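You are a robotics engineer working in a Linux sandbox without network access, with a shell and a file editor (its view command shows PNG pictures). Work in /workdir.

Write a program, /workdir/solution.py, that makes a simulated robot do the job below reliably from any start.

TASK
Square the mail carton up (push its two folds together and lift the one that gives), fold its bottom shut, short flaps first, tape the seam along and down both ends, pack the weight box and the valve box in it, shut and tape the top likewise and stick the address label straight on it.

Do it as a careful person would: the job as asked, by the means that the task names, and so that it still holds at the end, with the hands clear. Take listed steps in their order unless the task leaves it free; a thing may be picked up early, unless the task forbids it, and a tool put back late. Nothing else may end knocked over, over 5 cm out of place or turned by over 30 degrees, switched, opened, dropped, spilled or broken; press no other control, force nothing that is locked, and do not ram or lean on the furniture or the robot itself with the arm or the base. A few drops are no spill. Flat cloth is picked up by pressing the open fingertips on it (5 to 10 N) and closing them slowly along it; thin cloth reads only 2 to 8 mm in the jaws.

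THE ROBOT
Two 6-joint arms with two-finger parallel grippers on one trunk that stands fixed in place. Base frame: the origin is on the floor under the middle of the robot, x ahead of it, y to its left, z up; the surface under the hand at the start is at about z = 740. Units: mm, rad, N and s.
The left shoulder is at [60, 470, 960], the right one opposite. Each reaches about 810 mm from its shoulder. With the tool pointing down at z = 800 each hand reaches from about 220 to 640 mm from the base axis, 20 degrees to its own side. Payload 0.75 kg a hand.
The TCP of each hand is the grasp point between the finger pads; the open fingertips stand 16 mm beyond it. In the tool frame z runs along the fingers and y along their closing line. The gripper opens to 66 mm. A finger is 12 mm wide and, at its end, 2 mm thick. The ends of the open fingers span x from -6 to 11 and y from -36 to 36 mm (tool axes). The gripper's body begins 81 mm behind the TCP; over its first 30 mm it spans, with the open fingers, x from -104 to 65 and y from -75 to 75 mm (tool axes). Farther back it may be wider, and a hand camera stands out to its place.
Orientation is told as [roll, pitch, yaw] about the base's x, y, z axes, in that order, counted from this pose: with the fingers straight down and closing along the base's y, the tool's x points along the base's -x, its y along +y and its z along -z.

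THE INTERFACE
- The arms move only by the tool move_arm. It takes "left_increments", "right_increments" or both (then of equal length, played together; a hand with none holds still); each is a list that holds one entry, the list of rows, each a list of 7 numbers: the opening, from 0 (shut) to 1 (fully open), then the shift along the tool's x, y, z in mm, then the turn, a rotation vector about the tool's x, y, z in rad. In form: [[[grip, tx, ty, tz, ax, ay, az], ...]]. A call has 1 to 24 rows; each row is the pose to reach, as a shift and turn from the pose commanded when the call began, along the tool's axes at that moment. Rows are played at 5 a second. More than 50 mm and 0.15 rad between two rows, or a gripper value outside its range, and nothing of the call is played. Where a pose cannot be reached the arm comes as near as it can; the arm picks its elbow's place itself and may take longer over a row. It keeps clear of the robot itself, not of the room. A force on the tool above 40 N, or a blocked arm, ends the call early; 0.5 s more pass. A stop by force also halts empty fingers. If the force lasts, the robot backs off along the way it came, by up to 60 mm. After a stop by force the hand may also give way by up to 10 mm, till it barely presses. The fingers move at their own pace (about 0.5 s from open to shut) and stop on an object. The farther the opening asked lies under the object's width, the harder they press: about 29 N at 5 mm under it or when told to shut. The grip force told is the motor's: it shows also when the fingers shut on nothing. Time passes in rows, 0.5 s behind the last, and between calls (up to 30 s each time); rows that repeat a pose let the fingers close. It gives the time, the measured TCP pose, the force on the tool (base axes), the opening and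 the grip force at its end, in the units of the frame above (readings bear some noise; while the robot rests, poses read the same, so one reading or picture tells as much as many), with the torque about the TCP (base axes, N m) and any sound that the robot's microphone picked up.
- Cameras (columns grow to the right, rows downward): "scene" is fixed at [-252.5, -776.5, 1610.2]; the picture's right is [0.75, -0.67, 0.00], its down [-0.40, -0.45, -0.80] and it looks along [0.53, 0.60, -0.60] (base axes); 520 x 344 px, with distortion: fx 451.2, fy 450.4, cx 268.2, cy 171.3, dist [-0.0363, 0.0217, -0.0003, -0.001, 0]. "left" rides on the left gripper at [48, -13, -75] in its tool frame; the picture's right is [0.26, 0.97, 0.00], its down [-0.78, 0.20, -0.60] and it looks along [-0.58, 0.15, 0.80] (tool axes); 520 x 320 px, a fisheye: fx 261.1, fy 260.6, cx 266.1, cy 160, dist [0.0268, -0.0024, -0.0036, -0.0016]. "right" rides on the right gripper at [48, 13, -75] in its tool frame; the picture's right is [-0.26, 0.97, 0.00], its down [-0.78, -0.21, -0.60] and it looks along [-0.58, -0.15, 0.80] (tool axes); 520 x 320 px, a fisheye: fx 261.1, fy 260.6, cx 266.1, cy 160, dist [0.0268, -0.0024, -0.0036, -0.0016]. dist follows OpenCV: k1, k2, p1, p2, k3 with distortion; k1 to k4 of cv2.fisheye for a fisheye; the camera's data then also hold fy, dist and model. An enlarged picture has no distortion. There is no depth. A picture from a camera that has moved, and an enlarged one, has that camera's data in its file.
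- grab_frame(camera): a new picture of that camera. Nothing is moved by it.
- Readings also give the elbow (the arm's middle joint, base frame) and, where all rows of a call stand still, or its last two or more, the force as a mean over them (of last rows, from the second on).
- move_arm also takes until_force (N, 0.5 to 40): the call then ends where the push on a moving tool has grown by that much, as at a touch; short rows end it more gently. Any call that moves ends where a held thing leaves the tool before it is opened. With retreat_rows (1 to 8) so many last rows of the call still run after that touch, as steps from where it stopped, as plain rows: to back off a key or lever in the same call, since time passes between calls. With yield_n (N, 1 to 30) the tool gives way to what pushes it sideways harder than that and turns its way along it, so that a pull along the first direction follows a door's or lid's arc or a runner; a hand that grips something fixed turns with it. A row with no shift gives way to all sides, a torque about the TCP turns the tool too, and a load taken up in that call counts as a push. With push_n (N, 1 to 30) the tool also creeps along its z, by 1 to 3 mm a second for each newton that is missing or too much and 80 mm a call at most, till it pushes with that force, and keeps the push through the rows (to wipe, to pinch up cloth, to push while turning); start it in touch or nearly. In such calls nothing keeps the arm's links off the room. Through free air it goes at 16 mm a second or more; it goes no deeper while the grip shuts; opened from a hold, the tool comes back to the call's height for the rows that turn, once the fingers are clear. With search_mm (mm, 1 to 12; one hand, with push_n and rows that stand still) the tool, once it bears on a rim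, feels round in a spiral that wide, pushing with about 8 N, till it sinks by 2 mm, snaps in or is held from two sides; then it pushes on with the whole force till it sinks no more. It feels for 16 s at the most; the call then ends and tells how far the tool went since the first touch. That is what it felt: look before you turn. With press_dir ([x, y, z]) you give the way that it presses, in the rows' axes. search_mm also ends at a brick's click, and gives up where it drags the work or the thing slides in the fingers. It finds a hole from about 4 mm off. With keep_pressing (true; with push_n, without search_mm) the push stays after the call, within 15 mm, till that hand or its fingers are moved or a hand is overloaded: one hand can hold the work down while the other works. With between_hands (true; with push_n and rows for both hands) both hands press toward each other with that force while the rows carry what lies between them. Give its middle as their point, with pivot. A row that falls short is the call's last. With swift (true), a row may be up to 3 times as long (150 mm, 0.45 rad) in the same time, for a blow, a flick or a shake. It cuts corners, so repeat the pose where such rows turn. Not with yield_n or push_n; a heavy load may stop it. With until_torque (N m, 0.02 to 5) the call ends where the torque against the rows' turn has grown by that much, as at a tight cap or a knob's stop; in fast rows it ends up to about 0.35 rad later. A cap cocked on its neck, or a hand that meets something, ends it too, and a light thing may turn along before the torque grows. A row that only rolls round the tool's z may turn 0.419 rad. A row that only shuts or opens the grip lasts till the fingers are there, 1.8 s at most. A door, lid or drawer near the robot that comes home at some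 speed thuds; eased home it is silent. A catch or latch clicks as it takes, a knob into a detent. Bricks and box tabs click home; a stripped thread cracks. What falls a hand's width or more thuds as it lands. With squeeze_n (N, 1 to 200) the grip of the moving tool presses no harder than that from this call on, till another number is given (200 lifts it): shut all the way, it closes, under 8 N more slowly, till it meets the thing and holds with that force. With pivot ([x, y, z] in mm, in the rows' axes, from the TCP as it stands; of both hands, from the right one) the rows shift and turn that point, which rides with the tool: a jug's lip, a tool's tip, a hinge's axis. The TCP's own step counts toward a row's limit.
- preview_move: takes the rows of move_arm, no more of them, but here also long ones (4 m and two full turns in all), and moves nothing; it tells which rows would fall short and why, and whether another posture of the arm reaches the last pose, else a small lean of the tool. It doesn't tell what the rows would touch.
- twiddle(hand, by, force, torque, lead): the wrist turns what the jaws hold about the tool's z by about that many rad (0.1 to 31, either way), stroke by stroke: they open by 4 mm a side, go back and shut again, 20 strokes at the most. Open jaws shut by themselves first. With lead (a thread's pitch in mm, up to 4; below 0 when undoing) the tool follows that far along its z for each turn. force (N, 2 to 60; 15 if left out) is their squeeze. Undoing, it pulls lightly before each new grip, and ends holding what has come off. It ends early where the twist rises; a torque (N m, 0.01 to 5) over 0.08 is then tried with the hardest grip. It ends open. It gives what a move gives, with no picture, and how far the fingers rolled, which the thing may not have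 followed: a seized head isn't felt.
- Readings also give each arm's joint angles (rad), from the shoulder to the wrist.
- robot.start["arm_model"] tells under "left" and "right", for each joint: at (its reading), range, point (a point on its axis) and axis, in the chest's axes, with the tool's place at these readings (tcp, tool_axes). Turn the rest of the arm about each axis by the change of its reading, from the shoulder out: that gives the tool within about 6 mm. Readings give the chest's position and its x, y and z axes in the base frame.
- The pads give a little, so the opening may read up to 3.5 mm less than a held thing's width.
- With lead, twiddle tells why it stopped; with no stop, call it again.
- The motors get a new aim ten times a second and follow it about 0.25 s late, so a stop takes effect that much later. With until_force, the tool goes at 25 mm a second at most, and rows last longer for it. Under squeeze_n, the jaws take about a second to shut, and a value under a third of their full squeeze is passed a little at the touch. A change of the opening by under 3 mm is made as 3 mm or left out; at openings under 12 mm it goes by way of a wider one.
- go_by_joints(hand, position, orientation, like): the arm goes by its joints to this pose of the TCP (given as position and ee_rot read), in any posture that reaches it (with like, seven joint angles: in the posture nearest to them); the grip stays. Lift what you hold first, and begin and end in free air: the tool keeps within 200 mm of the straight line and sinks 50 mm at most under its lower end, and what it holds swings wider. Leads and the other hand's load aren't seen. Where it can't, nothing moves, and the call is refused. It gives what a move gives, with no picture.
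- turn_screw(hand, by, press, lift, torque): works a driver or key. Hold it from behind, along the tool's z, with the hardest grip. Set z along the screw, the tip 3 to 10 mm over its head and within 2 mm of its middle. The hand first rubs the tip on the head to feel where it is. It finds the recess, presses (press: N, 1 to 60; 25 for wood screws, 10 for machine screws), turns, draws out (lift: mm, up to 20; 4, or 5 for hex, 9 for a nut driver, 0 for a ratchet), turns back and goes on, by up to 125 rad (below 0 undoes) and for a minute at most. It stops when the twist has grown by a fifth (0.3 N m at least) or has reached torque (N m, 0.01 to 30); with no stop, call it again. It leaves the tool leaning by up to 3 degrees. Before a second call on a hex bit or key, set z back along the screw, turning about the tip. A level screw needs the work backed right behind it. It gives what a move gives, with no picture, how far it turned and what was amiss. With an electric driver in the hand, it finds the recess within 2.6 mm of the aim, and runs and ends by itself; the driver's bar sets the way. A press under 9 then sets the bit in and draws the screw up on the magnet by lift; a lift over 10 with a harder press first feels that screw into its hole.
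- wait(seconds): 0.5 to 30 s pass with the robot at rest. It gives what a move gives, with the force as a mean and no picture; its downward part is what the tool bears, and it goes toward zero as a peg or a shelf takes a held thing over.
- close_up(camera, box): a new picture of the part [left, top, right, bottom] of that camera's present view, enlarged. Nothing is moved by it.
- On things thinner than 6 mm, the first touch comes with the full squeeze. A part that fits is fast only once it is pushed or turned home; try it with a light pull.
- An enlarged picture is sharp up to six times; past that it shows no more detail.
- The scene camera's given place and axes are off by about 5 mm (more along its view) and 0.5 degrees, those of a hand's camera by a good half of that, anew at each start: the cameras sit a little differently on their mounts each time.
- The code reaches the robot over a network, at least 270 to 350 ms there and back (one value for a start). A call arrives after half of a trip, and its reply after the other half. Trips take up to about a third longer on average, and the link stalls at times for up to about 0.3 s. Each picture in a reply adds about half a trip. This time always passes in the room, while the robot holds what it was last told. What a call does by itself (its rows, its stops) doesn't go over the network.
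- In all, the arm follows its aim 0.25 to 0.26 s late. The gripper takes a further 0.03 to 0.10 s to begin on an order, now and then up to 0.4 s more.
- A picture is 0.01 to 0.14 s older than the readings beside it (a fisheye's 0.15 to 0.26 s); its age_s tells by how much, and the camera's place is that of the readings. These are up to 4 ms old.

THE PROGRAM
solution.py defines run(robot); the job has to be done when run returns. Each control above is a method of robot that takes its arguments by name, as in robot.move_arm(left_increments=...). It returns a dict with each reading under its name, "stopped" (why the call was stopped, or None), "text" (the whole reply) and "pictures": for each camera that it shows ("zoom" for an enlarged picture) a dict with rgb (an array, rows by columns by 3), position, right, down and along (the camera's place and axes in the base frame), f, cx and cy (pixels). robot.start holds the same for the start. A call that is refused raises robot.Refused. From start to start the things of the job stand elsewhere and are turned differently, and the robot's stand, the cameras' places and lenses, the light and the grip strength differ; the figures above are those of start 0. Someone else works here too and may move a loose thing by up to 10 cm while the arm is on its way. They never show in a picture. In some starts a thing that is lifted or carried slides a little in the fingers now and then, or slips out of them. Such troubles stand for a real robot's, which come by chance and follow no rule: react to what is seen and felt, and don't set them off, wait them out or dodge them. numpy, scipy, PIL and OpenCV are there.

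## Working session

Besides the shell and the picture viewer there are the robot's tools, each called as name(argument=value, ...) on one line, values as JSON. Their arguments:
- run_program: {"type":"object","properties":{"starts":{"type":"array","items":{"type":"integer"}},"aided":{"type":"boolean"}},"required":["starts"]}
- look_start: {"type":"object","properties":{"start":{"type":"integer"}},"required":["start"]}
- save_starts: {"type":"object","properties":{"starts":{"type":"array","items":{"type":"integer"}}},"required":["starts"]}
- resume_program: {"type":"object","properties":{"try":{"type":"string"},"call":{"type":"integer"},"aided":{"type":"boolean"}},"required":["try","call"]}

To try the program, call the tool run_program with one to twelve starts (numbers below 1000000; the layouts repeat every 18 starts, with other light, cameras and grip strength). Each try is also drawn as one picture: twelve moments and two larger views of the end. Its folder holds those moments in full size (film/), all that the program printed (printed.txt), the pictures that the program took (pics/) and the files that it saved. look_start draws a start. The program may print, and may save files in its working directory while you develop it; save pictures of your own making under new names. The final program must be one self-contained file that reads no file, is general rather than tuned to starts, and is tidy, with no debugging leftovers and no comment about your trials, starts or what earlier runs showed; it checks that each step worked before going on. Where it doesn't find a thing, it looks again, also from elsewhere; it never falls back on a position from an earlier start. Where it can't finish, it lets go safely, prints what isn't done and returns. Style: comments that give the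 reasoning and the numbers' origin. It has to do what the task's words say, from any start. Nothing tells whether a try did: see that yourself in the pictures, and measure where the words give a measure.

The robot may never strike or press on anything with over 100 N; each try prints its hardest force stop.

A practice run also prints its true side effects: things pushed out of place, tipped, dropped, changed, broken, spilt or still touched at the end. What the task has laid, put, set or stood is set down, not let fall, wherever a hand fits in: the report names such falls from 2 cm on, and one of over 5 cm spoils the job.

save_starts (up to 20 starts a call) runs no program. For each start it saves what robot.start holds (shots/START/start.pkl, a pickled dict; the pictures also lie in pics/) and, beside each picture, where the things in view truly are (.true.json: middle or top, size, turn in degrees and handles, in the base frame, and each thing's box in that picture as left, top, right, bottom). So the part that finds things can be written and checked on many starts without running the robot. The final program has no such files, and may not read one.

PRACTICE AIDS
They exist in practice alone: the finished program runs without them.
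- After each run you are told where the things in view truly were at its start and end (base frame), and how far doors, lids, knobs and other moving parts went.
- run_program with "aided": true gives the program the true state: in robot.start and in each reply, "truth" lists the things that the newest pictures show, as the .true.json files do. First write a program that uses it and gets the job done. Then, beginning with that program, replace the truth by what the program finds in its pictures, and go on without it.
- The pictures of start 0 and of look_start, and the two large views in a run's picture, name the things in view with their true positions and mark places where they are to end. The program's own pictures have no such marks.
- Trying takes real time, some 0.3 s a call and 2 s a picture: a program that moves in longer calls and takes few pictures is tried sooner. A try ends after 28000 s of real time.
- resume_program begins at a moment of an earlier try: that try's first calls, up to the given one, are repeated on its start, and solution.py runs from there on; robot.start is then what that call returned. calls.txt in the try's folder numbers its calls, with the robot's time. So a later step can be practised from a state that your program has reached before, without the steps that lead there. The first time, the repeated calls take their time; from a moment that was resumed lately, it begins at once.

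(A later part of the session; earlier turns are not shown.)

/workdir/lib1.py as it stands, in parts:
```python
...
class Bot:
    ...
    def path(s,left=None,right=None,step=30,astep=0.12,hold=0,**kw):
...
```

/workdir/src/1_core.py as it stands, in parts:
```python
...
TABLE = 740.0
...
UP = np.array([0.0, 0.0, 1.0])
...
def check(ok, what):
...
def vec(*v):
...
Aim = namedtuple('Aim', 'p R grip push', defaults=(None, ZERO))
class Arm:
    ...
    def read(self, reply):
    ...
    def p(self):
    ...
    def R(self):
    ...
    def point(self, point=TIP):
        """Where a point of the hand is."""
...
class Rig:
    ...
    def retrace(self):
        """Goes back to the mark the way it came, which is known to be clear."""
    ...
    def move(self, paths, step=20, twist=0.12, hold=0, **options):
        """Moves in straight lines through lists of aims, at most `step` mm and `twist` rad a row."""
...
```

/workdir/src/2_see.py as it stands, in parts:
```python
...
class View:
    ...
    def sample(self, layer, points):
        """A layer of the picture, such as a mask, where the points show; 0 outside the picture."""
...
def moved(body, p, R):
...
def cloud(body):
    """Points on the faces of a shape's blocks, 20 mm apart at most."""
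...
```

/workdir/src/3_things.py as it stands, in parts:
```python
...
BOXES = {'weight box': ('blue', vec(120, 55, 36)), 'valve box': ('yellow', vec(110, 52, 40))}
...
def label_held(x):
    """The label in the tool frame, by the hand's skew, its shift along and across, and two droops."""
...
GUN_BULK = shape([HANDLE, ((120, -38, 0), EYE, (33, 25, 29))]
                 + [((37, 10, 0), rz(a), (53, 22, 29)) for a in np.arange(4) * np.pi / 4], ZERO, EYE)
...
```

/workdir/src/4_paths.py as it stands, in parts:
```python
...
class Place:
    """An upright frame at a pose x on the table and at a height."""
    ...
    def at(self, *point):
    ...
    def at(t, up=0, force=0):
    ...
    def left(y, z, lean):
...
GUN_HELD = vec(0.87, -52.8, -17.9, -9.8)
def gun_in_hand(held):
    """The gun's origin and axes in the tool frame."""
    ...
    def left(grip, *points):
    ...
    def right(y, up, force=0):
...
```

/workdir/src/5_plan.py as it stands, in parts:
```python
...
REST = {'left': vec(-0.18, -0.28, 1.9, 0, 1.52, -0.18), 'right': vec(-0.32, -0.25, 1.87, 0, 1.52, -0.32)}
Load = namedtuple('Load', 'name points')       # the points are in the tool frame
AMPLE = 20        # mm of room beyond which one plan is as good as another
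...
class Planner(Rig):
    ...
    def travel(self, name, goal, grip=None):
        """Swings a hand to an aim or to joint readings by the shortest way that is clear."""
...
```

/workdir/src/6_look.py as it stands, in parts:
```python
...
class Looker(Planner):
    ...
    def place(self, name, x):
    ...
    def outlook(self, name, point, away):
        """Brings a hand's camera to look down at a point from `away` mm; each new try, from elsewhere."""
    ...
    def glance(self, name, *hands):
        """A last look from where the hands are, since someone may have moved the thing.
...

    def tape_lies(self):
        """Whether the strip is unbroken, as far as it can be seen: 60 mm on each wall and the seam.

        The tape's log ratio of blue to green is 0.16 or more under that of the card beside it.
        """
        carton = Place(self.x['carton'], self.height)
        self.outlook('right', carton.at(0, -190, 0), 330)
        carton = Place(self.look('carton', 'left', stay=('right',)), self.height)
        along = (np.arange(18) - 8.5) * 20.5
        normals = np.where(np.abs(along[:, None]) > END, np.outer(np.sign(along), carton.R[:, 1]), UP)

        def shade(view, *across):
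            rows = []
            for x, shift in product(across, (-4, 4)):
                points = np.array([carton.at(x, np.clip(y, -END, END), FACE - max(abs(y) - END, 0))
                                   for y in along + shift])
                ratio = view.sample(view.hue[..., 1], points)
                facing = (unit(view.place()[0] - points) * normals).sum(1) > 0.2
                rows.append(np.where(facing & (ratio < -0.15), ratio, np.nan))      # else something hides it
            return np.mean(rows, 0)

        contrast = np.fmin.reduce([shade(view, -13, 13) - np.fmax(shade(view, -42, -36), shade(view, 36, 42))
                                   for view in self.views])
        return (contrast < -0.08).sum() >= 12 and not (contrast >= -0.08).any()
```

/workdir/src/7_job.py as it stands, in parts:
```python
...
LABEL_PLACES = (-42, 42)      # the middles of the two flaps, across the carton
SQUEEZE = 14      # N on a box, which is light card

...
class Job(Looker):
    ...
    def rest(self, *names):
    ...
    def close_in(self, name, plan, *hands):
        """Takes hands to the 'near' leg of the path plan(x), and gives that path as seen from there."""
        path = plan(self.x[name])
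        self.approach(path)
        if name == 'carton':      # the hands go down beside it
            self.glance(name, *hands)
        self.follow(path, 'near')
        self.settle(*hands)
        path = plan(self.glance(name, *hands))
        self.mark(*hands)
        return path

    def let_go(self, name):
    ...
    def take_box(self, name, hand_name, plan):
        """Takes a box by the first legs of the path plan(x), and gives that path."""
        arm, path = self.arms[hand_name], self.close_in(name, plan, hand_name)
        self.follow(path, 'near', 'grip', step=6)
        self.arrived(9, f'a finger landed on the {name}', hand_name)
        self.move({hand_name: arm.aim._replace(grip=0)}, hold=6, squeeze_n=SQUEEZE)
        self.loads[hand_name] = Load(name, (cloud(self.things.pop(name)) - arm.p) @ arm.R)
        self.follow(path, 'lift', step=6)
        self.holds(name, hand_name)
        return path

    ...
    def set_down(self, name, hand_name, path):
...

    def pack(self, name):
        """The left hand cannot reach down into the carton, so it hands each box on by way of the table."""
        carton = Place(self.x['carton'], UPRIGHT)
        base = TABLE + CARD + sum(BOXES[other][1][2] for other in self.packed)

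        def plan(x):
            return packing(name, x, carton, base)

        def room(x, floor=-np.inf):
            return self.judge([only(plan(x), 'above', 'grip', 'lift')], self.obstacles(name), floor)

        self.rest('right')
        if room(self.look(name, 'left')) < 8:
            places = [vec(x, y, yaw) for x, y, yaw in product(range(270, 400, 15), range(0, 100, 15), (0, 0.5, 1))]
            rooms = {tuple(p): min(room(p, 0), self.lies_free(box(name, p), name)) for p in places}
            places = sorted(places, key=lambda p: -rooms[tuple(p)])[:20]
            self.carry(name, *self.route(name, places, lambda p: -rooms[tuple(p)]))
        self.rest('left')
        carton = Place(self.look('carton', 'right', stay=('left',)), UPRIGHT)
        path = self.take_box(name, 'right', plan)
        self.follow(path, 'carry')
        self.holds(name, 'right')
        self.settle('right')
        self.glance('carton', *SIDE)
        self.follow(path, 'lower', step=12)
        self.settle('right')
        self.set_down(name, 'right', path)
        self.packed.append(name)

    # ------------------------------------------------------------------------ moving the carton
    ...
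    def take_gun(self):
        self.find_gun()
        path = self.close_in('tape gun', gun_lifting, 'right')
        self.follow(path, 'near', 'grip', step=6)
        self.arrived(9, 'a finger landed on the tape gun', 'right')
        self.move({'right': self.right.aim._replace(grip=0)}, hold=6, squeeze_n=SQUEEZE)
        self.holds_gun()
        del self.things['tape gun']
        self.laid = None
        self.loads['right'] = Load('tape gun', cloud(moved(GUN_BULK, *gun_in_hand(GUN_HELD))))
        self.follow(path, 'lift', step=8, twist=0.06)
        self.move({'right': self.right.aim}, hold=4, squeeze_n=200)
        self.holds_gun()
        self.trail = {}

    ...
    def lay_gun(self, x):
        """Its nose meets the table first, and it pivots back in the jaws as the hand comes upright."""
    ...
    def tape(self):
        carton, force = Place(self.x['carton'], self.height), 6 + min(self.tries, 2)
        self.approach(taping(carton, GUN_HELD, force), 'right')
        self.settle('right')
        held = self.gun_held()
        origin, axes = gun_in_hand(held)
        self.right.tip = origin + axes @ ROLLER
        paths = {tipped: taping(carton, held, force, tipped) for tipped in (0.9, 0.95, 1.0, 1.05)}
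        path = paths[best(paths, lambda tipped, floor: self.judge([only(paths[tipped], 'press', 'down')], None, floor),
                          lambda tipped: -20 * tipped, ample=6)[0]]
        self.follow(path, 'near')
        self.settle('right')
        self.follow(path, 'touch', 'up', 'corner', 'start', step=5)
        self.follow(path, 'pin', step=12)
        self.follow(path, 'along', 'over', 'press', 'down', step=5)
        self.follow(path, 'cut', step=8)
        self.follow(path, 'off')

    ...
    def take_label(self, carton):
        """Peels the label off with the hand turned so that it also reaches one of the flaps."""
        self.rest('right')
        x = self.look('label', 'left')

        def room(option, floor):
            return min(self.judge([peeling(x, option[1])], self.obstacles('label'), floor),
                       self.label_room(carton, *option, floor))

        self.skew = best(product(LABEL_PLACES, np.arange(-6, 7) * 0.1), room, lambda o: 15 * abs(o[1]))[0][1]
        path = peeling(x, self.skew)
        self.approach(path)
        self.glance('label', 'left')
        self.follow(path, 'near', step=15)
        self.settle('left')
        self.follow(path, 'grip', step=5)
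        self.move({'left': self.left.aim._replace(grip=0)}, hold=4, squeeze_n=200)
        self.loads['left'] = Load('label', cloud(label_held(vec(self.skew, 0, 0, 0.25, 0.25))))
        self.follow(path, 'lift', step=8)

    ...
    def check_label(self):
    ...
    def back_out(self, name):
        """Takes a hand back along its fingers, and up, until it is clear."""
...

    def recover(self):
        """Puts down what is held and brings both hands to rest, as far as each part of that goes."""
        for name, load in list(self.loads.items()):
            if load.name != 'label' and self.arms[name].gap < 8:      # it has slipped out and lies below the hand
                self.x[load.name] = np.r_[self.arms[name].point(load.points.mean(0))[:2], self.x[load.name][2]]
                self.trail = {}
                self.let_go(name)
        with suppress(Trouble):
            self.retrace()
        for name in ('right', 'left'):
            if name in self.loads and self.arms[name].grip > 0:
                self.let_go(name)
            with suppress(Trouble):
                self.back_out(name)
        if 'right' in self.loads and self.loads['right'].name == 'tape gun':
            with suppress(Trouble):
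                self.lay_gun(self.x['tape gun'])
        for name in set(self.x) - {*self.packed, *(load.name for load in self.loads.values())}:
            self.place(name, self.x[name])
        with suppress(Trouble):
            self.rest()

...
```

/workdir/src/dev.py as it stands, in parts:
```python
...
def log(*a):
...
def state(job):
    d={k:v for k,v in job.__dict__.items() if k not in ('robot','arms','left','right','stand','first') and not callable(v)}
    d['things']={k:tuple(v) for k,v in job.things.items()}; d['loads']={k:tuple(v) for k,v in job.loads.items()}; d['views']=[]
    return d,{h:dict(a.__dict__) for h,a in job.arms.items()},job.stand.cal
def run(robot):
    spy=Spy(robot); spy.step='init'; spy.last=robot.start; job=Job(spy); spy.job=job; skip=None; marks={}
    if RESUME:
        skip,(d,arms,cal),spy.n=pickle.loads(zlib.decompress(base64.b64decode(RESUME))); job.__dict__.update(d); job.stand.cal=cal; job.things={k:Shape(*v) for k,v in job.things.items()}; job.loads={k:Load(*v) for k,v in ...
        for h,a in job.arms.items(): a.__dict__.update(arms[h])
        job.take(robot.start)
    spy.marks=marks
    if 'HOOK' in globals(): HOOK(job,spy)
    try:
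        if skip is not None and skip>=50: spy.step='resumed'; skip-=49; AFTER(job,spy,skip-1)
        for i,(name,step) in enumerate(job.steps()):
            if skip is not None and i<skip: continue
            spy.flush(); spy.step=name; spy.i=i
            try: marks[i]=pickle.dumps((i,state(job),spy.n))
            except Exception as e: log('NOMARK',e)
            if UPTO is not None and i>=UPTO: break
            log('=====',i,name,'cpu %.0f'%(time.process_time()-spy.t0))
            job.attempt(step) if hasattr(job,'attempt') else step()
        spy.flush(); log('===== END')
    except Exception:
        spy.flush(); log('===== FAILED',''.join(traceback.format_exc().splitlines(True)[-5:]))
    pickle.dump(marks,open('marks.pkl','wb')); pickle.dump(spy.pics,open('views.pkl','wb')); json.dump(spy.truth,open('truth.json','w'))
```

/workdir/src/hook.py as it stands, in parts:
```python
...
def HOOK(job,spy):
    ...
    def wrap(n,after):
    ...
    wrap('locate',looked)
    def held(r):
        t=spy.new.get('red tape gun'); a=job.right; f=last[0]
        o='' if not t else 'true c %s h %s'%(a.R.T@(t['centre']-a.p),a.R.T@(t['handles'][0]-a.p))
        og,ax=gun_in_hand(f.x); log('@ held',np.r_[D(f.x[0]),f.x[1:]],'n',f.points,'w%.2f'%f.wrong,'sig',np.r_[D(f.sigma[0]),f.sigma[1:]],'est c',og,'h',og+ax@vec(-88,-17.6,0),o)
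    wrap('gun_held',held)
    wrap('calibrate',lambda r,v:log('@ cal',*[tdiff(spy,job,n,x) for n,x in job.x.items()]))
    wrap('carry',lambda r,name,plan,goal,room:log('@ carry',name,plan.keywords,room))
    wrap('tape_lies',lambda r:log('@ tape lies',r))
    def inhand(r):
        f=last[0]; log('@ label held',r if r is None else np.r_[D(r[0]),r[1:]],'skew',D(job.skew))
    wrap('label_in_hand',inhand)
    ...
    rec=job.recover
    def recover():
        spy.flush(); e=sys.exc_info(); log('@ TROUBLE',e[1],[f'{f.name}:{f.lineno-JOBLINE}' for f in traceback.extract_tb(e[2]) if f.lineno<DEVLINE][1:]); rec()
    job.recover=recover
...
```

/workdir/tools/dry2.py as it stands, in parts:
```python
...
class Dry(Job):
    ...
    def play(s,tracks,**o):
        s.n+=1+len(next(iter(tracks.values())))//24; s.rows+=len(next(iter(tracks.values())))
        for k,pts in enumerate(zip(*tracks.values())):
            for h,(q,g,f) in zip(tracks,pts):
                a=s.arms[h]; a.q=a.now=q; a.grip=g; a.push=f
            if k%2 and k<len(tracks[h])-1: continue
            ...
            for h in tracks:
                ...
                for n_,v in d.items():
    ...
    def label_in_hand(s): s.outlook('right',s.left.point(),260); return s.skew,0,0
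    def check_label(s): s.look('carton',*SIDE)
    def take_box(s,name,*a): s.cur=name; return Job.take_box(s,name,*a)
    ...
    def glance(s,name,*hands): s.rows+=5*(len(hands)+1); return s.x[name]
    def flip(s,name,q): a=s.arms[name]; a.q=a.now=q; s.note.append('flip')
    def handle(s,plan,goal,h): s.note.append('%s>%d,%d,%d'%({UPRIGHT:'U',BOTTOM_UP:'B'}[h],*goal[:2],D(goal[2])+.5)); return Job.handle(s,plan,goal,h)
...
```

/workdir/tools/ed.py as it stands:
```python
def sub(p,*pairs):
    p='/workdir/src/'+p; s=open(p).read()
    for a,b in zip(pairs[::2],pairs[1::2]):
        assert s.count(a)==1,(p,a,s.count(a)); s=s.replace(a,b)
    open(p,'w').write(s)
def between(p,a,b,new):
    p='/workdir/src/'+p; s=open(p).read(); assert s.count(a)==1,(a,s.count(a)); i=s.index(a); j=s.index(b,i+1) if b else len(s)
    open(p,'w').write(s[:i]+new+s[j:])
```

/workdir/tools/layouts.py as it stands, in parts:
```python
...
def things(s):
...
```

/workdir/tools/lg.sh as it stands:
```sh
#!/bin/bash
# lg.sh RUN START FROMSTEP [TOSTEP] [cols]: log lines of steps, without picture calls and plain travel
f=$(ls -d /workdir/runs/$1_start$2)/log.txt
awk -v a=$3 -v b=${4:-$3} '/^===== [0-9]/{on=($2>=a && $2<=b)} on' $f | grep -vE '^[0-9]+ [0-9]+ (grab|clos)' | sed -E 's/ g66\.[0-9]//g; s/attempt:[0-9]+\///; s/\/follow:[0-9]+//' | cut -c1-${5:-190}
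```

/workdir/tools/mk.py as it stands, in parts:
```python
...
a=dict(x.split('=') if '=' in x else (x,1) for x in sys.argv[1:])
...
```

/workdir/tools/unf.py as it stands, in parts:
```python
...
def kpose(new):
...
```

```bash
cd /workdir; for s in 9 10; do echo "## $s"; bash tools/lg.sh 077 $s 2 2 210 | grep -v recover | head -24; done
```

```text
## 9
===== 2 lay the carton out cpu 16
73 199 lay_out:242/close_in:43 l[274 -132 878] e[0 1 2] F[-6 17 -1] g39.4 | C[372, -240, 742] y-1 t0 bb0 bt0 fb0 ft0 lb0 lt0 lw2
74 204 lay_out:242/close_in:43 r[274 -344 877] e[1 -3 -4] F[1 0 4] g40.0
@ look carton [379 -237 0 2] err [6.9 3.4 0.5] n664 w0.00 s0.3 | C[372, -240, 742] y-1 t0 bb0 bt0 fb0 ft0 lb0 lt0 lw2
79 210 lay_out:242/close_in:47 l[273 -133 775] e[-1 0 -4] F[7 -18 -4] g39.4 r[273 -342 783] e[0 0 -1] F[0 0 -6] g40.0
80 211 lay_out:242/close_in:47 l[275 -132 779] e[0 1 0] F[8 -20 -4] g39.4
@ look carton [378 -238 0 2] err [6.3 2.5 0.8] n501 w0.00 s0.2 | C[372, -240, 742] y-1 t0 bb0 bt0 fb0 ft0 lb0 lt0 lw2
84 214 lay_out:244 l[275 -132 779] e[1 1 0] F[3 -10 -4] g39.4 r[275 -342 784] e[2 0 0] F[5 0 -4] g40.0
85 216 lay_out:244 l[275 -132 764] e[1 1 -2] F[2 -6 15] g39.4 r[273 -342 770] e[0 -1 -1] F[-2 -3 21] g40.0 | C[372, -240, 742] y-1 t0 bb0 bt0 fb-0 ft0 lb0 lt0 lw2
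86 219 lay_out:244 l[260 -116 764] e[12 8 -2] F[11 -15 4] g39.4 r[297 -328 770] e[-1 -2 -1] F[-10 -7 20] g39.2 | C[376, -210, 742] y9 t0 bb0 bt0 fb0 ft0 lb0 lt0 lw2
87 222 lay_out:246 l[249 -120 876] e[0 4 0] F[-1 2 -5] g39.4 r[298 -329 878] e[1 -3 -2] F[0 1 -6] g40.0 | C[377, -209, 742] y9 t0 bb0 bt0 fb0 ft0 lb0 lt0 lw2
88 224 lay_out:247 l[238 -52 943] e[0 5 -2] F[5 -13 1]
89 228 lay_out:247 r[196 -337 1016] e[1 -3 -2] F[2 0 -6]
@ look carton [384 -207 9 2] err [7.2 2.3 0.2] n672 w0.00 s0.4 | C[377, -209, 742] y9 t0 bb0 bt0 fb0 ft0 lb0 lt0 lw2
@ TROUBLE the carton did not slide along ['lay_out:248', 'check:-1488']
97 246 lay_out:220 l[195 -110 940] e[1 5 0] F[-3 15 -3] | C[377, -209, 742] y9 t0 bb0 bt0 fb0 ft0 lb0 lt0 lw2
98 248 lay_out:220 r[248 -429 1011] e[1 -4 -1] F[7 1 2]
@ look carton [384 -207 9 2] err [7.1 2.4 0.2] n732 w0.00 s0.3 | C[377, -209, 742] y9 t0 bb0 bt0 fb0 ft0 lb0 lt0 lw2
102 260 lay_out:242/close_in:43 l[300 -112 877] e[1 3 1] F[-8 18 -2] g42.0
103 262 lay_out:242/close_in:43 r[333 -323 880] e[1 -2 0] F[-4 -2 2] g40.0
@ look carton [383 -205 9 2] err [6.5 4. -0.2] n609 w0.00 s0.3 | C[377, -209, 742] y9 t0 bb0 bt0 fb0 ft0 lb0 lt0 lw2
108 267 lay_out:242/close_in:47 l[298 -113 776] e[-1 2 -4] F[-7 18 2] g38.9
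109 269 lay_out:242/close_in:47 l[297 -115 778] e[-1 0 -2] F[1 -2 -4] g38.9 r[331 -321 783] e[-1 0 -1] F[4 1 -6] g40.0
110 270 lay_out:242/close_in:47 l[300 -115 780] e[1 0 1] F[6 -16 -4] g38.9 r[332 -319 785] e[1 2 1] F[-1 0 -5] g40.0
## 10
===== 2 lay the carton out cpu 16
75 224 lay_out:242/close_in:43 l[377 -54 879] e[-1 0 3] F[-10 15 -2] g39.0
76 228 lay_out:242/close_in:43 r[300 -246 879] e[2 0 -2] F[1 0 5] g40.1
@ look carton [436 -190 -23 2] err [2.7 0.8 -0.7] n619 w0.00 s0.3 | C[433, -191, 742] y-22 t0 bb0 bt0 fb0 lb0 lt0 lw2 rb-0 rt-0
81 234 lay_out:242/close_in:47 l[378 -52 779] e[0 1 -1] F[-9 13 2] g39.0
82 235 lay_out:242/close_in:47 r[298 -247 782] e[0 -1 -2] F[5 6 -5] g40.1
83 236 lay_out:242/close_in:47 l[379 -54 779] e[1 0 0] F[-8 11 1] g39.0 r[299 -247 784] e[0 -1 0] F[-2 0 -7] g40.1
@ look carton [435 -192 -23 2] err [2.4 -0.6 -0.7] n512 w0.03 s0.2 | C[433, -191, 742] y-22 t0 bb0 bt0 fb0 lb0 lt0 lw2 rb-0 rt-0
87 239 lay_out:244 l[379 -55 780] e[1 0 1] F[-10 15 2] g39.0 r[299 -247 784] e[1 0 0] F[3 3 -4] g40.1
88 241 lay_out:244 l[380 -56 764] e[1 -1 -1] F[4 -8 16] g39.1 r[300 -248 770] e[2 -1 0] F[6 5 12] g40.1 | C[433, -191, 742] y-22 t0 bb0 bt0 fb-0 lb0 lt0 lw2 rb-0 rt-0
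89 247 lay_out:244 l[283 -75 765] e[10 5 -1] F[2 5 5] g39.5 r[320 -282 770] e[-3 0 0] F[-12 -5 15] g39.0 | C[408, -164, 742] y6 t0 bb0 bt0 fb-0 ft0 lb0 lt0 lw2 rb-0 rt-0
90 249 lay_out:246 l[274 -81 875] e[1 -1 -1] F[0 1 -4] g39.0 r[324 -282 880] e[1 0 0] F[-1 0 -6] g40.1 | C[409, -163, 742] y6 t0 bb0 bt0 fb0 ft0 lb0 lt0 lw2 rb-0 rt-0
91 251 lay_out:247 l[267 -51 983] e[0 0 -1] F[-1 0 -5] g65.9
92 255 lay_out:247 r[223 -301 1016] e[-1 1 -3] F[2 0 -6] g65.9 | C[409, -163, 742] y6 t0 bb0 bt0 fb0 ft0 lb0 lt0 lw2 rb-0
@ look carton [411 -163 6 2] err [1.7 -0.2 0.1] n818 w0.00 s0.3 | C[409, -163, 742] y6 t0 bb0 bt0 fb0 ft0 lb0 lt0 lw2 rb-0
@ TROUBLE the carton did not slide along ['lay_out:248', 'check:-1488']
100 272 lay_out:220 l[212 -83 939] e[-1 3 1] F[-3 11 -1] g65.9 | C[409, -163, 742] y6 t0 bb0 fb0 ft0 lb0 lt0 lw2 rb-0
101 276 lay_out:220 r[280 -389 1006] e[-1 1 -1] F[7 2 3] g65.9 | C[409, -163, 742] y6 t0 bb0 bt0 fb0 lb0 lt0 lw2 rb-0 rt-0
@ look carton [411 -164 6 2] err [1.8 -0.7 0.1] n849 w0.00 s0.3 | C[409, -163, 742] y6 t0 bb0 bt0 fb0 lb0 lt0 lw2 rb-0 rt-0
105 296 lay_out:242/close_in:43 l[331 -67 876] e[1 1 0] F[-5 10 1] g40.5 | C[409, -163, 742] y6 t0 bb0 bt0 fb0 ft0 lb0 lt0 lw2 rb-0
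106 299 lay_out:242/close_in:43 r[351 -274 883] e[-1 1 2] F[-6 -4 1] g40.1 | C[409, -163, 742] y6 t0 bb0 bt0 fb0 ft0 lb0 lt0 lw2 rb-0 rt-0
@ look carton [411 -163 6 2] err [1.8 0.1 0.1] n675 w0.00 s0.3 | C[409, -163, 742] y6 t0 bb0 bt0 fb0 ft0 lb0 lt0 lw2 rb-0 rt-0
111 304 lay_out:242/close_in:47 l[331 -68 778] e[1 -1 -2] F[-6 12 3] g40.5 r[353 -274 783] e[0 1 -1] F[3 1 4] g40.1
112 305 lay_out:242/close_in:47 l[330 -67 778] e[0 0 -2] F[5 -8 -5] g40.5
```

```bash
cd /workdir; for s in 6 13; do echo "## $s"; bash tools/lg.sh 077 $s 3 3 230 | grep -v recover | head -30; done
```

```text
## 6
===== 3 square the carton up cpu 34
96 228 square_up:259/close_in:43 l[386 -58 884] e[2 0 1] F[-8 11 0] g38.5
97 232 square_up:259/close_in:43 r[456 -480 892] e[0 1 -1] F[-7 1 0] | C[407, -202, 742] y10 t0 bb0 bt0 lb0 lt0 lw2 rb-0 rt-0
@ look carton [409 -204 9 2] err [1.7 -1.8 -0.5] n673 w0.00 s0.3 | C[407, -202, 742] y10 t0 bb0 bt0 lb0 lt0 lw2 rb-0 rt-0
102 237 square_up:259/close_in:47 l[382 -58 769] e[-2 0 -4] F[9 -14 -5] g38.5 r[455 -480 781] e[-1 1 -2] F[8 -2 -4]
103 238 square_up:259/close_in:47 l[384 -58 773] e[0 0 1] F[1 -2 -5] g38.5 r[456 -481 783] e[0 0 0] F[-1 1 -5]
@ look carton [409 -204 10 2] err [1.8 -1.7 -0.5] n450 w0.05 s0.4 | C[407, -202, 742] y10 t0 bb0 bt0 fb0 ft0 lb0 lt0 lw2 rb-0 rt-0
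107 241 square_up:261 l[385 -57 773] e[1 1 1] F[-1 0 -3] g38.5 r[457 -481 783] e[0 0 0] F[-4 1 1]
108 242 square_up:261 l[386 -67 757] e[0 -1 3] F[-7 11 3] g38.5 r[455 -476 774] e[-2 1 -2] F[2 -2 3]
109 244 square_up:262 r[456 -477 774] e[-1 1 -1] F[-8 1 2]
110 245 square_up:262 r[456 -477 774] e[0 0 -1] F[-2 0 -5]
111 247 square_up:263 l[391 -90 760] e[1 0 4] F[-10 14 4] g38.5 | C[410, -212, 742] y9 t0 bb0 bt0 fb0 ft0 lb0 lt0 lw2 rb-0 rt-0
112 249 square_up:263 r[456 -470 777] e[4 -19 2] F[10 -18 -3] | C[410, -211, 742] y9 t0 bb0 bt0 fb0 ft0 lb0 lt0 lw2 rb-0 rt-0
113 252 square_up:265 l[392 -92 766] e[2 -2 9] F[9 -13 -3] g38.5 r[451 -442 835] e[0 -2 -1] F[0 -1 -6] | C[409, -195, 742] y10 t0 bb0 bt0 fb-0 ft0 lb0 lt0 lw2 rb-0 rt-0
@ TROUBLE the fold did not give ['square_up:268', 'check:-1488']
120 272 square_up:251 l[215 -114 945] e[1 4 3] F[-3 15 -3] | C[408, -190, 742] y10 t0 bb0 fb0 ft0 lb0 lt0 lw2 rb-0
121 275 square_up:251 r[268 -420 1011] e[-2 -1 -2] F[5 0 3] | C[408, -190, 742] y10 t0 bb0 bt0 fb0 ft0 lb0 lt0 lw2 rb-0
@ look carton [409 -191 10 2] err [1.2 -1.2 0.2] n822 w0.00 s0.3 | C[408, -190, 742] y10 t0 bb0 bt0 fb0 ft0 lb0 lt0 lw2 rb-0
125 280 square_up:259/close_in:43 l[383 -43 884] e[0 4 1] F[2 -3 3] g38.5 | C[408, -190, 742] y10 t0 bb0 fb0 ft0 lb0 lt0 lw2 rb-0
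126 284 square_up:259/close_in:43 r[459 -468 890] e[-1 -1 -1] F[-8 1 1] | C[408, -190, 742] y10 t0 bb0 bt0 ft0 lb0 lt0 lw2 rb-0 rt-0
@ look carton [410 -191 10 2] err [2. -1.5 0.2] n701 w0.01 s0.3 | C[408, -190, 742] y10 t0 bb0 bt0 ft0 lb0 lt0 lw2 rb-0 rt-0
131 289 square_up:259/close_in:47 l[382 -48 773] e[-1 -1 -1] F[-8 11 3] g38.5 | C[408, -190, 742] y10 t0 bb0 bt0 fb0 ft0 lb0 lt0 lw2 rb-0 rt-0
132 290 square_up:259/close_in:47 l[386 -48 774] e[2 -1 1] F[-8 12 1] g38.5
133 291 square_up:259/close_in:47 l[382 -46 771] e[-1 1 -3] F[-4 5 2] g38.5
134 292 square_up:259/close_in:47 l[384 -48 774] e[0 -1 1] F[-8 11 3] g38.5
@ look carton [410 -191 10 2] err [2. -1.2 0.1] n468 w0.05 s0.3 | C[408, -190, 742] y10 t0 bb0 bt0 fb0 ft0 lb0 lt0 lw2 rb-0 rt-0
138 295 square_up:261 l[385 -48 775] e[1 -1 1] F[-9 13 1] g38.5 r[460 -468 780] e[-1 -1 -2] F[-4 1 3]
139 297 square_up:261 l[384 -56 757] e[-2 -1 1] F[-8 12 2] g38.5 r[459 -464 773] e[-2 0 0] F[1 -1 3]
140 298 square_up:262 r[461 -464 773] e[1 0 0] F[-7 0 3]
141 300 square_up:263 l[389 -79 757] e[-1 0 1] F[-11 16 2] g38.5 | C[410, -203, 742] y11 t0 bb0 bt0 fb0 ft0 lb0 lt0 lw2 rb-0 rt-0
## 13
===== 3 square the carton up cpu 94
112 310 square_up:259/close_in:43 l[373 79 881] e[0 0 -2] F[8 -10 -2] g40.8
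113 313 square_up:259/close_in:43 r[460 -337 895] e[-2 2 2] F[-8 -1 -1] g65.6
@ look carton [403 -66 12 2] err [-4.3 -2.4 -0.1] n610 w0.00 s0.3 | C[407, -64, 742] y12 t0 bb0 bt0 fb-0 ft0 lb0 lt0 lw2 rb-0
118 319 square_up:259/close_in:47 l[371 79 772] e[-2 1 -1] F[-6 7 2] g40.8 r[462 -340 782] e[0 0 -1] F[-8 -2 3] g65.6
119 320 square_up:259/close_in:47 l[373 79 774] e[0 1 0] F[-6 6 2] g40.8
@ look carton [403 -67 12 2] err [-4.4 -2.6 0. ] n470 w0.04 s0.4 | C[407, -64, 742] y12 t0 bb0 bt0 fb-0 ft0 lb0 lt0 lw2 rb-0
123 323 square_up:261 l[374 77 774] e[2 0 0] F[-7 8 2] g40.8 r[463 -340 782] e[0 1 -1] F[-8 0 2] g65.6
124 324 square_up:261 l[374 68 757] e[1 -1 1] F[-9 11 7] g41.1 r[464 -335 773] e[1 2 -2] F[-4 -2 2] g65.6
125 326 square_up:262 r[464 -338 774] e[2 0 -1] F[10 2 -4] g65.6
126 327 square_up:262 r[463 -338 775] e[0 0 0] F[8 2 -4] g65.6
127 329 square_up:263 l[380 45 757] e[1 0 0] F[-6 10 4] g40.8 | C[410, -77, 742] y12 t0 bb0 bt0 fb0 ft0 lb0 lt0 lw2 rb-0
128 331 square_up:263 r[463 -332 775] e[6 -21 0] F[7 -16 -2] | C[410, -75, 742] y13 t0 bb0 bt0 fb0 ft0 lb0 lt0 lw2 rb-0
129 334 square_up:265 l[380 47 757] e[1 5 0] F[-8 14 19] g40.5 r[461 -318 838] e[5 -14 1] F[-1 -11 -3] | C[410, -75, 742] y13 t0 bb0 bt0 fb0 ft0 lb0 lt0 lw24 rb-0
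130 336 square_up:265 l[384 43 757] e[0 0 0] F[0 0 6] g40.1 r[461 -320 852] e[0 0 0] F[2 -2 2] STOPPED stopped in row 4 (left hand): the force on the tool passed its limit at 40 N (the readings | C[413, -81, 745] y12 t1 bb0 bt0 fb
@ TROUBLE an arm was stopped on its way ['square_up:265', 'follow:30', 'move:-1223', 'play:-1258', 'go_on:-1252']
137 356 square_up:251 l[193 -71 982] e[0 2 0] F[-4 17 -5] | C[409, -69, 742] y12 t0 bb0 bt0 fb0 ft0 lb0 lt0 lw2 rb-0
138 360 square_up:251 r[302 -319 1011] e[-2 0 -4] F[1 1 4] g65.6
@ look carton [405 -70 11 2] err [-3.7 -1.3 -0.6] n787 w0.00 s0.3 | C[409, -69, 742] y12 t0 bb0 bt0 fb0 ft0 lb0 lt0 lw2
142 366 square_up:259/close_in:43 l[375 74 880] e[-1 1 -4] F[8 -10 0] g40.8
143 369 square_up:259/close_in:43 r[460 -343 888] e[-3 2 -3] F[-8 -2 0] g65.6
@ look carton [405 -71 12 2] err [-4. -2.1 -0.3] n582 w0.00 s0.3 | C[409, -69, 742] y12 t0 bb0 bt0 fb0 ft0 lb0 lt0 lw2
148 374 square_up:259/close_in:47 l[377 74 771] e[1 1 -3] F[5 -6 -4] g40.8 r[463 -345 780] e[0 0 -1] F[-2 1 -3] g65.6
149 376 square_up:259/close_in:47 l[375 74 771] e[-1 1 -2] F[6 -7 -6] g40.8
150 377 square_up:259/close_in:47 l[376 73 773] e[0 0 0] F[-2 1 -5] g40.8
@ look carton [405 -72 12 2] err [-4.4 -2.7 -0.2] n455 w0.02 s0.4 | C[409, -69, 742] y12 t0 bb0 bt0 fb0 ft0 lb0 lt0 lw2 rb-0
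154 380 square_up:261 l[375 71 775] e[0 -1 1] F[2 -2 -6] g40.8 r[464 -345 781] e[0 1 0] F[-6 -1 1] g65.6
155 381 square_up:261 l[376 62 759] e[0 -1 4] F[-6 6 2] g40.8 r[462 -342 769] e[-1 1 -4] F[-3 -1 3] g65.6
156 382 square_up:262 r[461 -344 771] e[-2 -1 -2] F[8 1 -4] g65.6
157 384 square_up:262 r[464 -343 773] e[0 0 0] F[-2 1 -4] g65.6
```

```bash
cd /workdir; grep -l "left the\|slip" runs/07*/log.txt; grep -h -B4 -A6 "STOPPED" runs/074_*/log.txt | grep -vE "grab|clos" | cut -c1-250 | head -60
```

```text
runs/074_start3/log.txt
@ look tape gun [360 -556 9] err [-4.3 -0.3 -0.6] n252 w0.00 s0.2 |
206 546 take_gun:327/follow:27 r[322 -580 806] e[0 1 0] F[1 0 -1] g59.1
207 548 take_gun:327/follow:27 r[321 -580 770] e[0 1 -1] F[4 0 5] g59.1
208 552 seal:412/take_gun:329 r[320 -580 769] e[-2 1 -2] F[0 0 4] g22.0
209 558 take_gun:331/follow:27 r[321 -578 911] e[0 0 0] F[-1 1 -1] g0.0 STOPPED stopped in row 20 (right hand): the held thing left the tool; the commanded pose is now th | K[399 -231 875] y38 t89 bb90 bt-2 fb53 ft16 lb91 lt-0 lw91 rb94
@ TROUBLE an arm was stopped on its way ['seal:412', 'take_gun:331', 'follow:27', 'move:-1140', 'play:-1169', 'check:-1404']
210 562 attempt:525/recover:503 r[326 -581 810] e[0 0 0] F[3 0 4] g0.0 STOPPED stopped in row 19 (right hand): the force on the tool passed its limit at 55 N (the readin | K[399 -231 876] y39 t89 bb90 bt-1 fb53 ft13 lb90 lt-0 lw91 rb94
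211 564 recover:508/back_out:498 r[323 -581 858] e[-2 0 -2] F[-2 1 -5] g0.0
212 567 recover:508/back_out:498 l[374 -68 1101] e[12 19 66] F[7 -10 2] g65.8 FAR q[-61 26 70 0 36 -8] now[-59 20 71 1 33 -11] left joints allow a turn about the tool's z of: [3.142, -2.793] stops so far: 1, the hardest at 55 N | K[405 -227 876] y39 
213 570 recover:516/rest:35 l[322 443 1044] e[0 0 0] F[7 -1 2] g65.8 | K[404 -227 876] y39 t90 bb54 bt1 fb53 ft8 lb90 rb93 rt0
214 572 recover:516/rest:35 l[328 428 1048] e[-2 0 1] F[-5 2 -4] g65.8
215 578 recover:516/rest:35 r[325 -553 1048] e[0 1 -3] F[1 0 -6] g65.8 | K[404 -227 876] y39 t90 bb54 fb53 ft8 lb90 rb93 rt0
216 582 seal:406/bring:190 l[214 -80 980] e[-2 2 3] F[-3 10 -2] g65.8 | K[405 -227 876] y39 t90 bb54 bt1 fb53 ft8 lb90 lt-0 lw91 rb93
```

```bash
cd /workdir/tools; python3 - <<'E'
from ed import *
sub('5_plan.py',"Load = namedtuple('Load', 'name points')       # the points are in the tool frame",
"Load = namedtuple('Load', 'name points taken')     # its points in the tool frame, and the aim it was taken at")
sub('7_job.py',
'''        if name == 'carton':      # the hands go down beside it
            self.glance(name, *hands)
''','''        self.glance(name, *hands)
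''',
"Load(name, (cloud(self.things.pop(name)) - arm.p) @ arm.R)","Load(name, (cloud(self.things.pop(name)) - arm.p) @ arm.R, arm.aim)",
"Load('tape gun', cloud(moved(GUN_BULK, *gun_in_hand(GUN_HELD))))","Load('tape gun', cloud(moved(GUN_BULK, *gun_in_hand(GUN_HELD))), self.right.aim)",
"Load('label', cloud(label_held(vec(self.skew, 0, 0, 0.25, 0.25))))","Load('label', cloud(label_held(vec(self.skew, 0, 0, 0.25, 0.25))), self.left.aim)",
"6 + min(self.tries, 2)","7 + min(self.tries, 1)",
'''    def pack(self, name):
        """The left''','''    def pack(self, name):
        if not (self.tries and self.lies_inside(name)):
            self.put_inside(name)
            check(self.lies_inside(name), f'the {name} is not in the carton')
        self.things.pop(name, None)
        self.packed.append(name)

    def put_inside(self, name):
        """The left''',
'''        self.set_down(name, 'right', path)
        self.packed.append(name)
''','''        self.set_down(name, 'right', path)
''')
between('7_job.py','''    def recover(self):''',None,'''    def put_back(self, name):
        """Lays what a hand holds where it was taken from."""
        load = self.loads[name]
        if load.name == 'tape gun':
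            return self.lay_gun(self.x['tape gun'])
        self.travel(name, load.taken._replace(p=load.taken.p + 60 * UP))
        self.move({name: load.taken}, step=5)
        self.let_go(name)
        self.move({name: load.taken._replace(grip=0.4 if load.name == 'label' else 1)}, hold=2)
        self.back_out(name)

    def recover(self, keep):
        """Puts down what is held, except the thing to `keep`, and brings both hands to rest.

        Each part of that is tried even if the one before fails.
        """
        going_on = suppress(Trouble, self.robot.Refused)
        for name, load in list(self.loads.items()):
            arm = self.arms[name]
            if load.name != 'label' and arm.gap < 8:      # it has slipped out and lies below the hand
                self.x[load.name] = np.r_[arm.point(load.points.mean(0))[:2], self.x[load.name][2]]
                self.trail = {}
                self.let_go(name)
        with going_on:
            self.retrace()
        for name in ('right', 'left'):
            if name in self.loads and self.arms[name].grip > 0:
                self.let_go(name)
            with going_on:
                self.back_out(name)
        for name in [name for name, load in self.loads.items() if load.name != keep]:
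            with going_on:
                self.put_back(name)
        for name in set(self.x) - {*self.packed, *(load.name for load in self.loads.values())} | set(self.x) & {'label'}:
            self.place(name, self.x[name])
        with going_on:
            self.rest()

    def attempt(self, step):
        """Whether the step succeeded in one of its tries."""
        for self.tries in range(TRIES):
            try:
                step()
                return True
            except (Trouble, self.robot.Refused) as trouble:
                print(f'Trouble: {trouble}.')
                self.recover(keep='label' if self.tries < TRIES - 1 else None)
        return False


def run(robot):
    job = Job(robot)
    steps = job.steps()
    for done, (_, step) in enumerate(steps):
        if not job.attempt(step):
            print('Not done:', ', '.join(name for name, _ in steps[done:]) + '.')
            if job.home is not None and step != job.return_gun:
                job.attempt(job.return_gun) and job.attempt(job.rest)
            return
''')
sub('7_job.py',''' | set(self.x) & {'label'}:''',''':''',"SQUEEZE = 14 ","TRIES = 5         # of each step\nSQUEEZE = 14 ")
sub('6_look.py','''    def tape_lies(self):''','''    def lies_inside(self, name):
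        """Whether a box's colour shows in the open carton. Its top covers a quarter of the places tested."""
        carton = Place(self.x['carton'], TABLE + 60)
        self.outlook('right', carton.p, 300)
        view = self.view('right')
        places = np.array([carton.at(x, y, 0) for x, y in product(range(-70, 71, 10), range(-90, 91, 10))])
        return view.sample(view.mask[BOXES[name][0]], places).mean() > 0.06

    def tape_lies(self):''')
E
cat > /tmp/in.py <<'E'
import sys; sys.path.insert(0,'/workdir/tools')
from unf import *
for st in (1,2,4,6,9,10,13):
    o=[]
    for step in ('pack the weight box','pack the valve box','fold the short top flaps'):
        V,M,T=load(f'077_start{st}',step=step)
        for v in V:
            if v.cam!='right' or 'mail carton' not in v.truth: continue
            try: p,R=kpose(v.truth)
            except Exception: continue
            e=v.place()[0]
            if not 260<np.linalg.norm(e-p)<400: continue
            y=R[:,1]; c=Place(np.r_[p[:2],np.arctan2(-y[0],y[1])],TABLE+60)
            P=np.array([c.at(x,y,0) for x,y in product(range(-70,71,10),range(-90,91,10))])
            o.append('%s:%.2f/%.2f'%(step[9],v.sample(v.mask['blue'],P).mean(),v.sample(v.mask['yellow'],P).mean())); break
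    print(st,*o)
E
python3 /tmp/in.py
```

```text
1 w:0.00/0.00 v:0.14/0.00 s:0.00/0.15
2 w:0.00/0.00 v:0.12/0.00 s:0.00/0.26
4 w:0.00/0.00 v:0.16/0.00 s:0.00/0.27
6 w:0.00/0.00 v:0.15/0.00 s:0.00/0.25
9 w:0.00/0.00 v:0.16/0.00 s:0.00/0.17
10 w:0.00/0.00 v:0.16/0.00 s:0.00/0.28
13 w:0.00/0.00 v:0.17/0.00 s:0.00/0.28
```

```bash
cd /workdir/tools; python3 - <<'E'
from ed import *
sub('7_job.py','''            if job.home is not None and step != job.return_gun:
                job.attempt(job.return_gun) and job.attempt(job.rest)
''','')
sub('6_look.py','''Its top covers a quarter of the places tested."""''','''Its top covers 0.12 or more of the places tested."""''','mean() > 0.06','mean() > 0.04')
sub('dev.py',"            job.attempt(step) if hasattr(job,'attempt') else step()\n","            if not job.attempt(step): log('===== FAILED'); break\n",
"d['loads']={k:tuple(v) for k,v in job.loads.items()}","d['loads']={k:(*v[:2],tuple(v[2])) for k,v in job.loads.items()}","{k:Load(*v) for k,v in job.loads.items()}","{k:Load(*v[:2],Aim(*v[2])) for k,v in job.loads.items()}")
sub('hook.py',"def recover():","def recover(keep):","[1:]); rec()","[1:]); rec(keep)","    wrap('tape_lies'","    wrap('lies_inside',lambda r,n:log('@ inside',n,r))\n    wrap('tape_lies'")
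s=open('dry2.py').read()
s=s.replace("    def check_label(s)","    def lies_inside(s,name): s.outlook('right',Place(s.x['carton'],TABLE+60).p,300); return True\n    def check_label(s)")
s=s.replace("a.q=a.now=q; s.note.append('flip')","a.q=a.now=q")
open('dry2.py','w').write(s)
E
cd ..; echo > src/exp.py; python3 tools/mk.py && python3 tools/smoke.py; time bash tools/par.sh dry2.py 17 -- 0 3 5 7 8 10 11 12 | cut -c1-700
```

```text
Stop: first call move_arm
L 0 cpu 22 robot 1149 s  |4: B>400,-186,25 |6: B>400,-214,28 gun[-100 -60] gun[-20 -60] r:slack=4@tape |7: U>400,-193,25 |9: w[285  0  0] g0,0.15,0,0 b0 u10 r12 |10: v[285  0  0] g0,0.15,0,0 b0 u10 r12 |12: U>420,-200,28 gun[0 0] 
L 3 cpu 23 robot 1098 s  |1: w[365 260  0] g45,0.4,3.1,0 b0 u10 r12 |2: drag[350 -90  0] |4: B>400,-186,25 r:slack=5@handle |6: B>410,-207,28 gun[0 0] r:slack=-0@tape |7: U>400,-200,25 |9: w[285  0  0] g0,0.15,0,0 b0 u10 r12 |10: v[285  0  0] g0,0.15,0,0 b0 u10 r12 |12: gun[0 0] r:slack=2@tape
L 5 cpu 21 robot 1056 s  |4: B>400,-186,25 |6: B>410,-207,28 gun[ 0 -20] r:slack=3@tape |7: U>400,-200,25 |9: w[285  0 57] g0,0.15,0,0 b0 u10 r12 |10: v[285  0 57] g0,0.15,0,0 b0 u10 r12 |12: gun[0 0] r:slack=1@tape
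L 7 cpu 21 robot 1097 s  |2: drag[375 -134  -6] |4: B>400,-186,25 r:slack=2@handle |6: B>400,-207,28 gun[ 0 -20] r:slack=2@tape |7: U>400,-200,25 |9: w[285  0  0] g0,0.15,0,0 b0 u10 r12 |10: v[285  0  0] g0,0.15,0,0 b0 u10 r12 |12: gun[0 0] 
L 8 cpu 65 robot 1111 s  |3: (20, 0.4) |4: B>400,-179,25 |6: B>400,-214,28 gun[0 0] r:slack=2@tape |7: U>400,-193,25 |9: w[315 15  0] g0,0.15,0,0 b0 u10 r12 |10: v[300 15 57] g0,0.15,0,0 b0 u10 r12 |12: U>420,-200,28 gun[0 0] r:slack=6@tape
L 10 cpu 61 robot 1155 s  |1: v[300 355  0] g30,0.15,3.1,0 b0 u10 r11 w[365 220  0] g0,0.15,0,-0.25 b0 u10 r12 |2: drag[400 -156  13] (38s) |4: B>400,-179,25 |6: B>400,-214,28 gun[0 0] r:slack=4@tape |7: U>400,-193,25 |9: w[285  0  0] g0,0.15,0,0 b0 u10 r12 |10: v[285  0  0] g0,0.15,0,0 b0 u10 r12 |12: U>420,-193,28 gun[0 0] 
L 11 cpu 24 robot 1095 s  |1: w[365 281 90] g-15,0.15,0,0 b0 u10 r12 |2: drag[375 -134  13] |4: B>400,-186,25 |6: B>400,-214,28 gun[0 0] r:slack=4@tape |7: U>400,-200,25 |9: w[285  0  0] g0,0.15,0,0 b0 u10 r12 |10: v[285  0  0] g0,0.15,0,0 b0 u10 r12 |12: gun[0 0] 
L 12 cpu 30 robot 1146 s  |2: drag[425 -112  -6] |4: B>400,-179,25 |6: B>410,-207,28 gun[-20 -40] r:slack=-1@tape |7: U>400,-193,25 |9: w[315 15  0] g0,0.15,0,0 b0 u10 r12 |10: v[315 15  0] g0,0.15,0,0 b0 u10 r12 |12: U>420,-193,28 gun[0 0] r:slack=3@tape
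real	2m19.141s
user	4m27.599s
sys	0m0.466s
```

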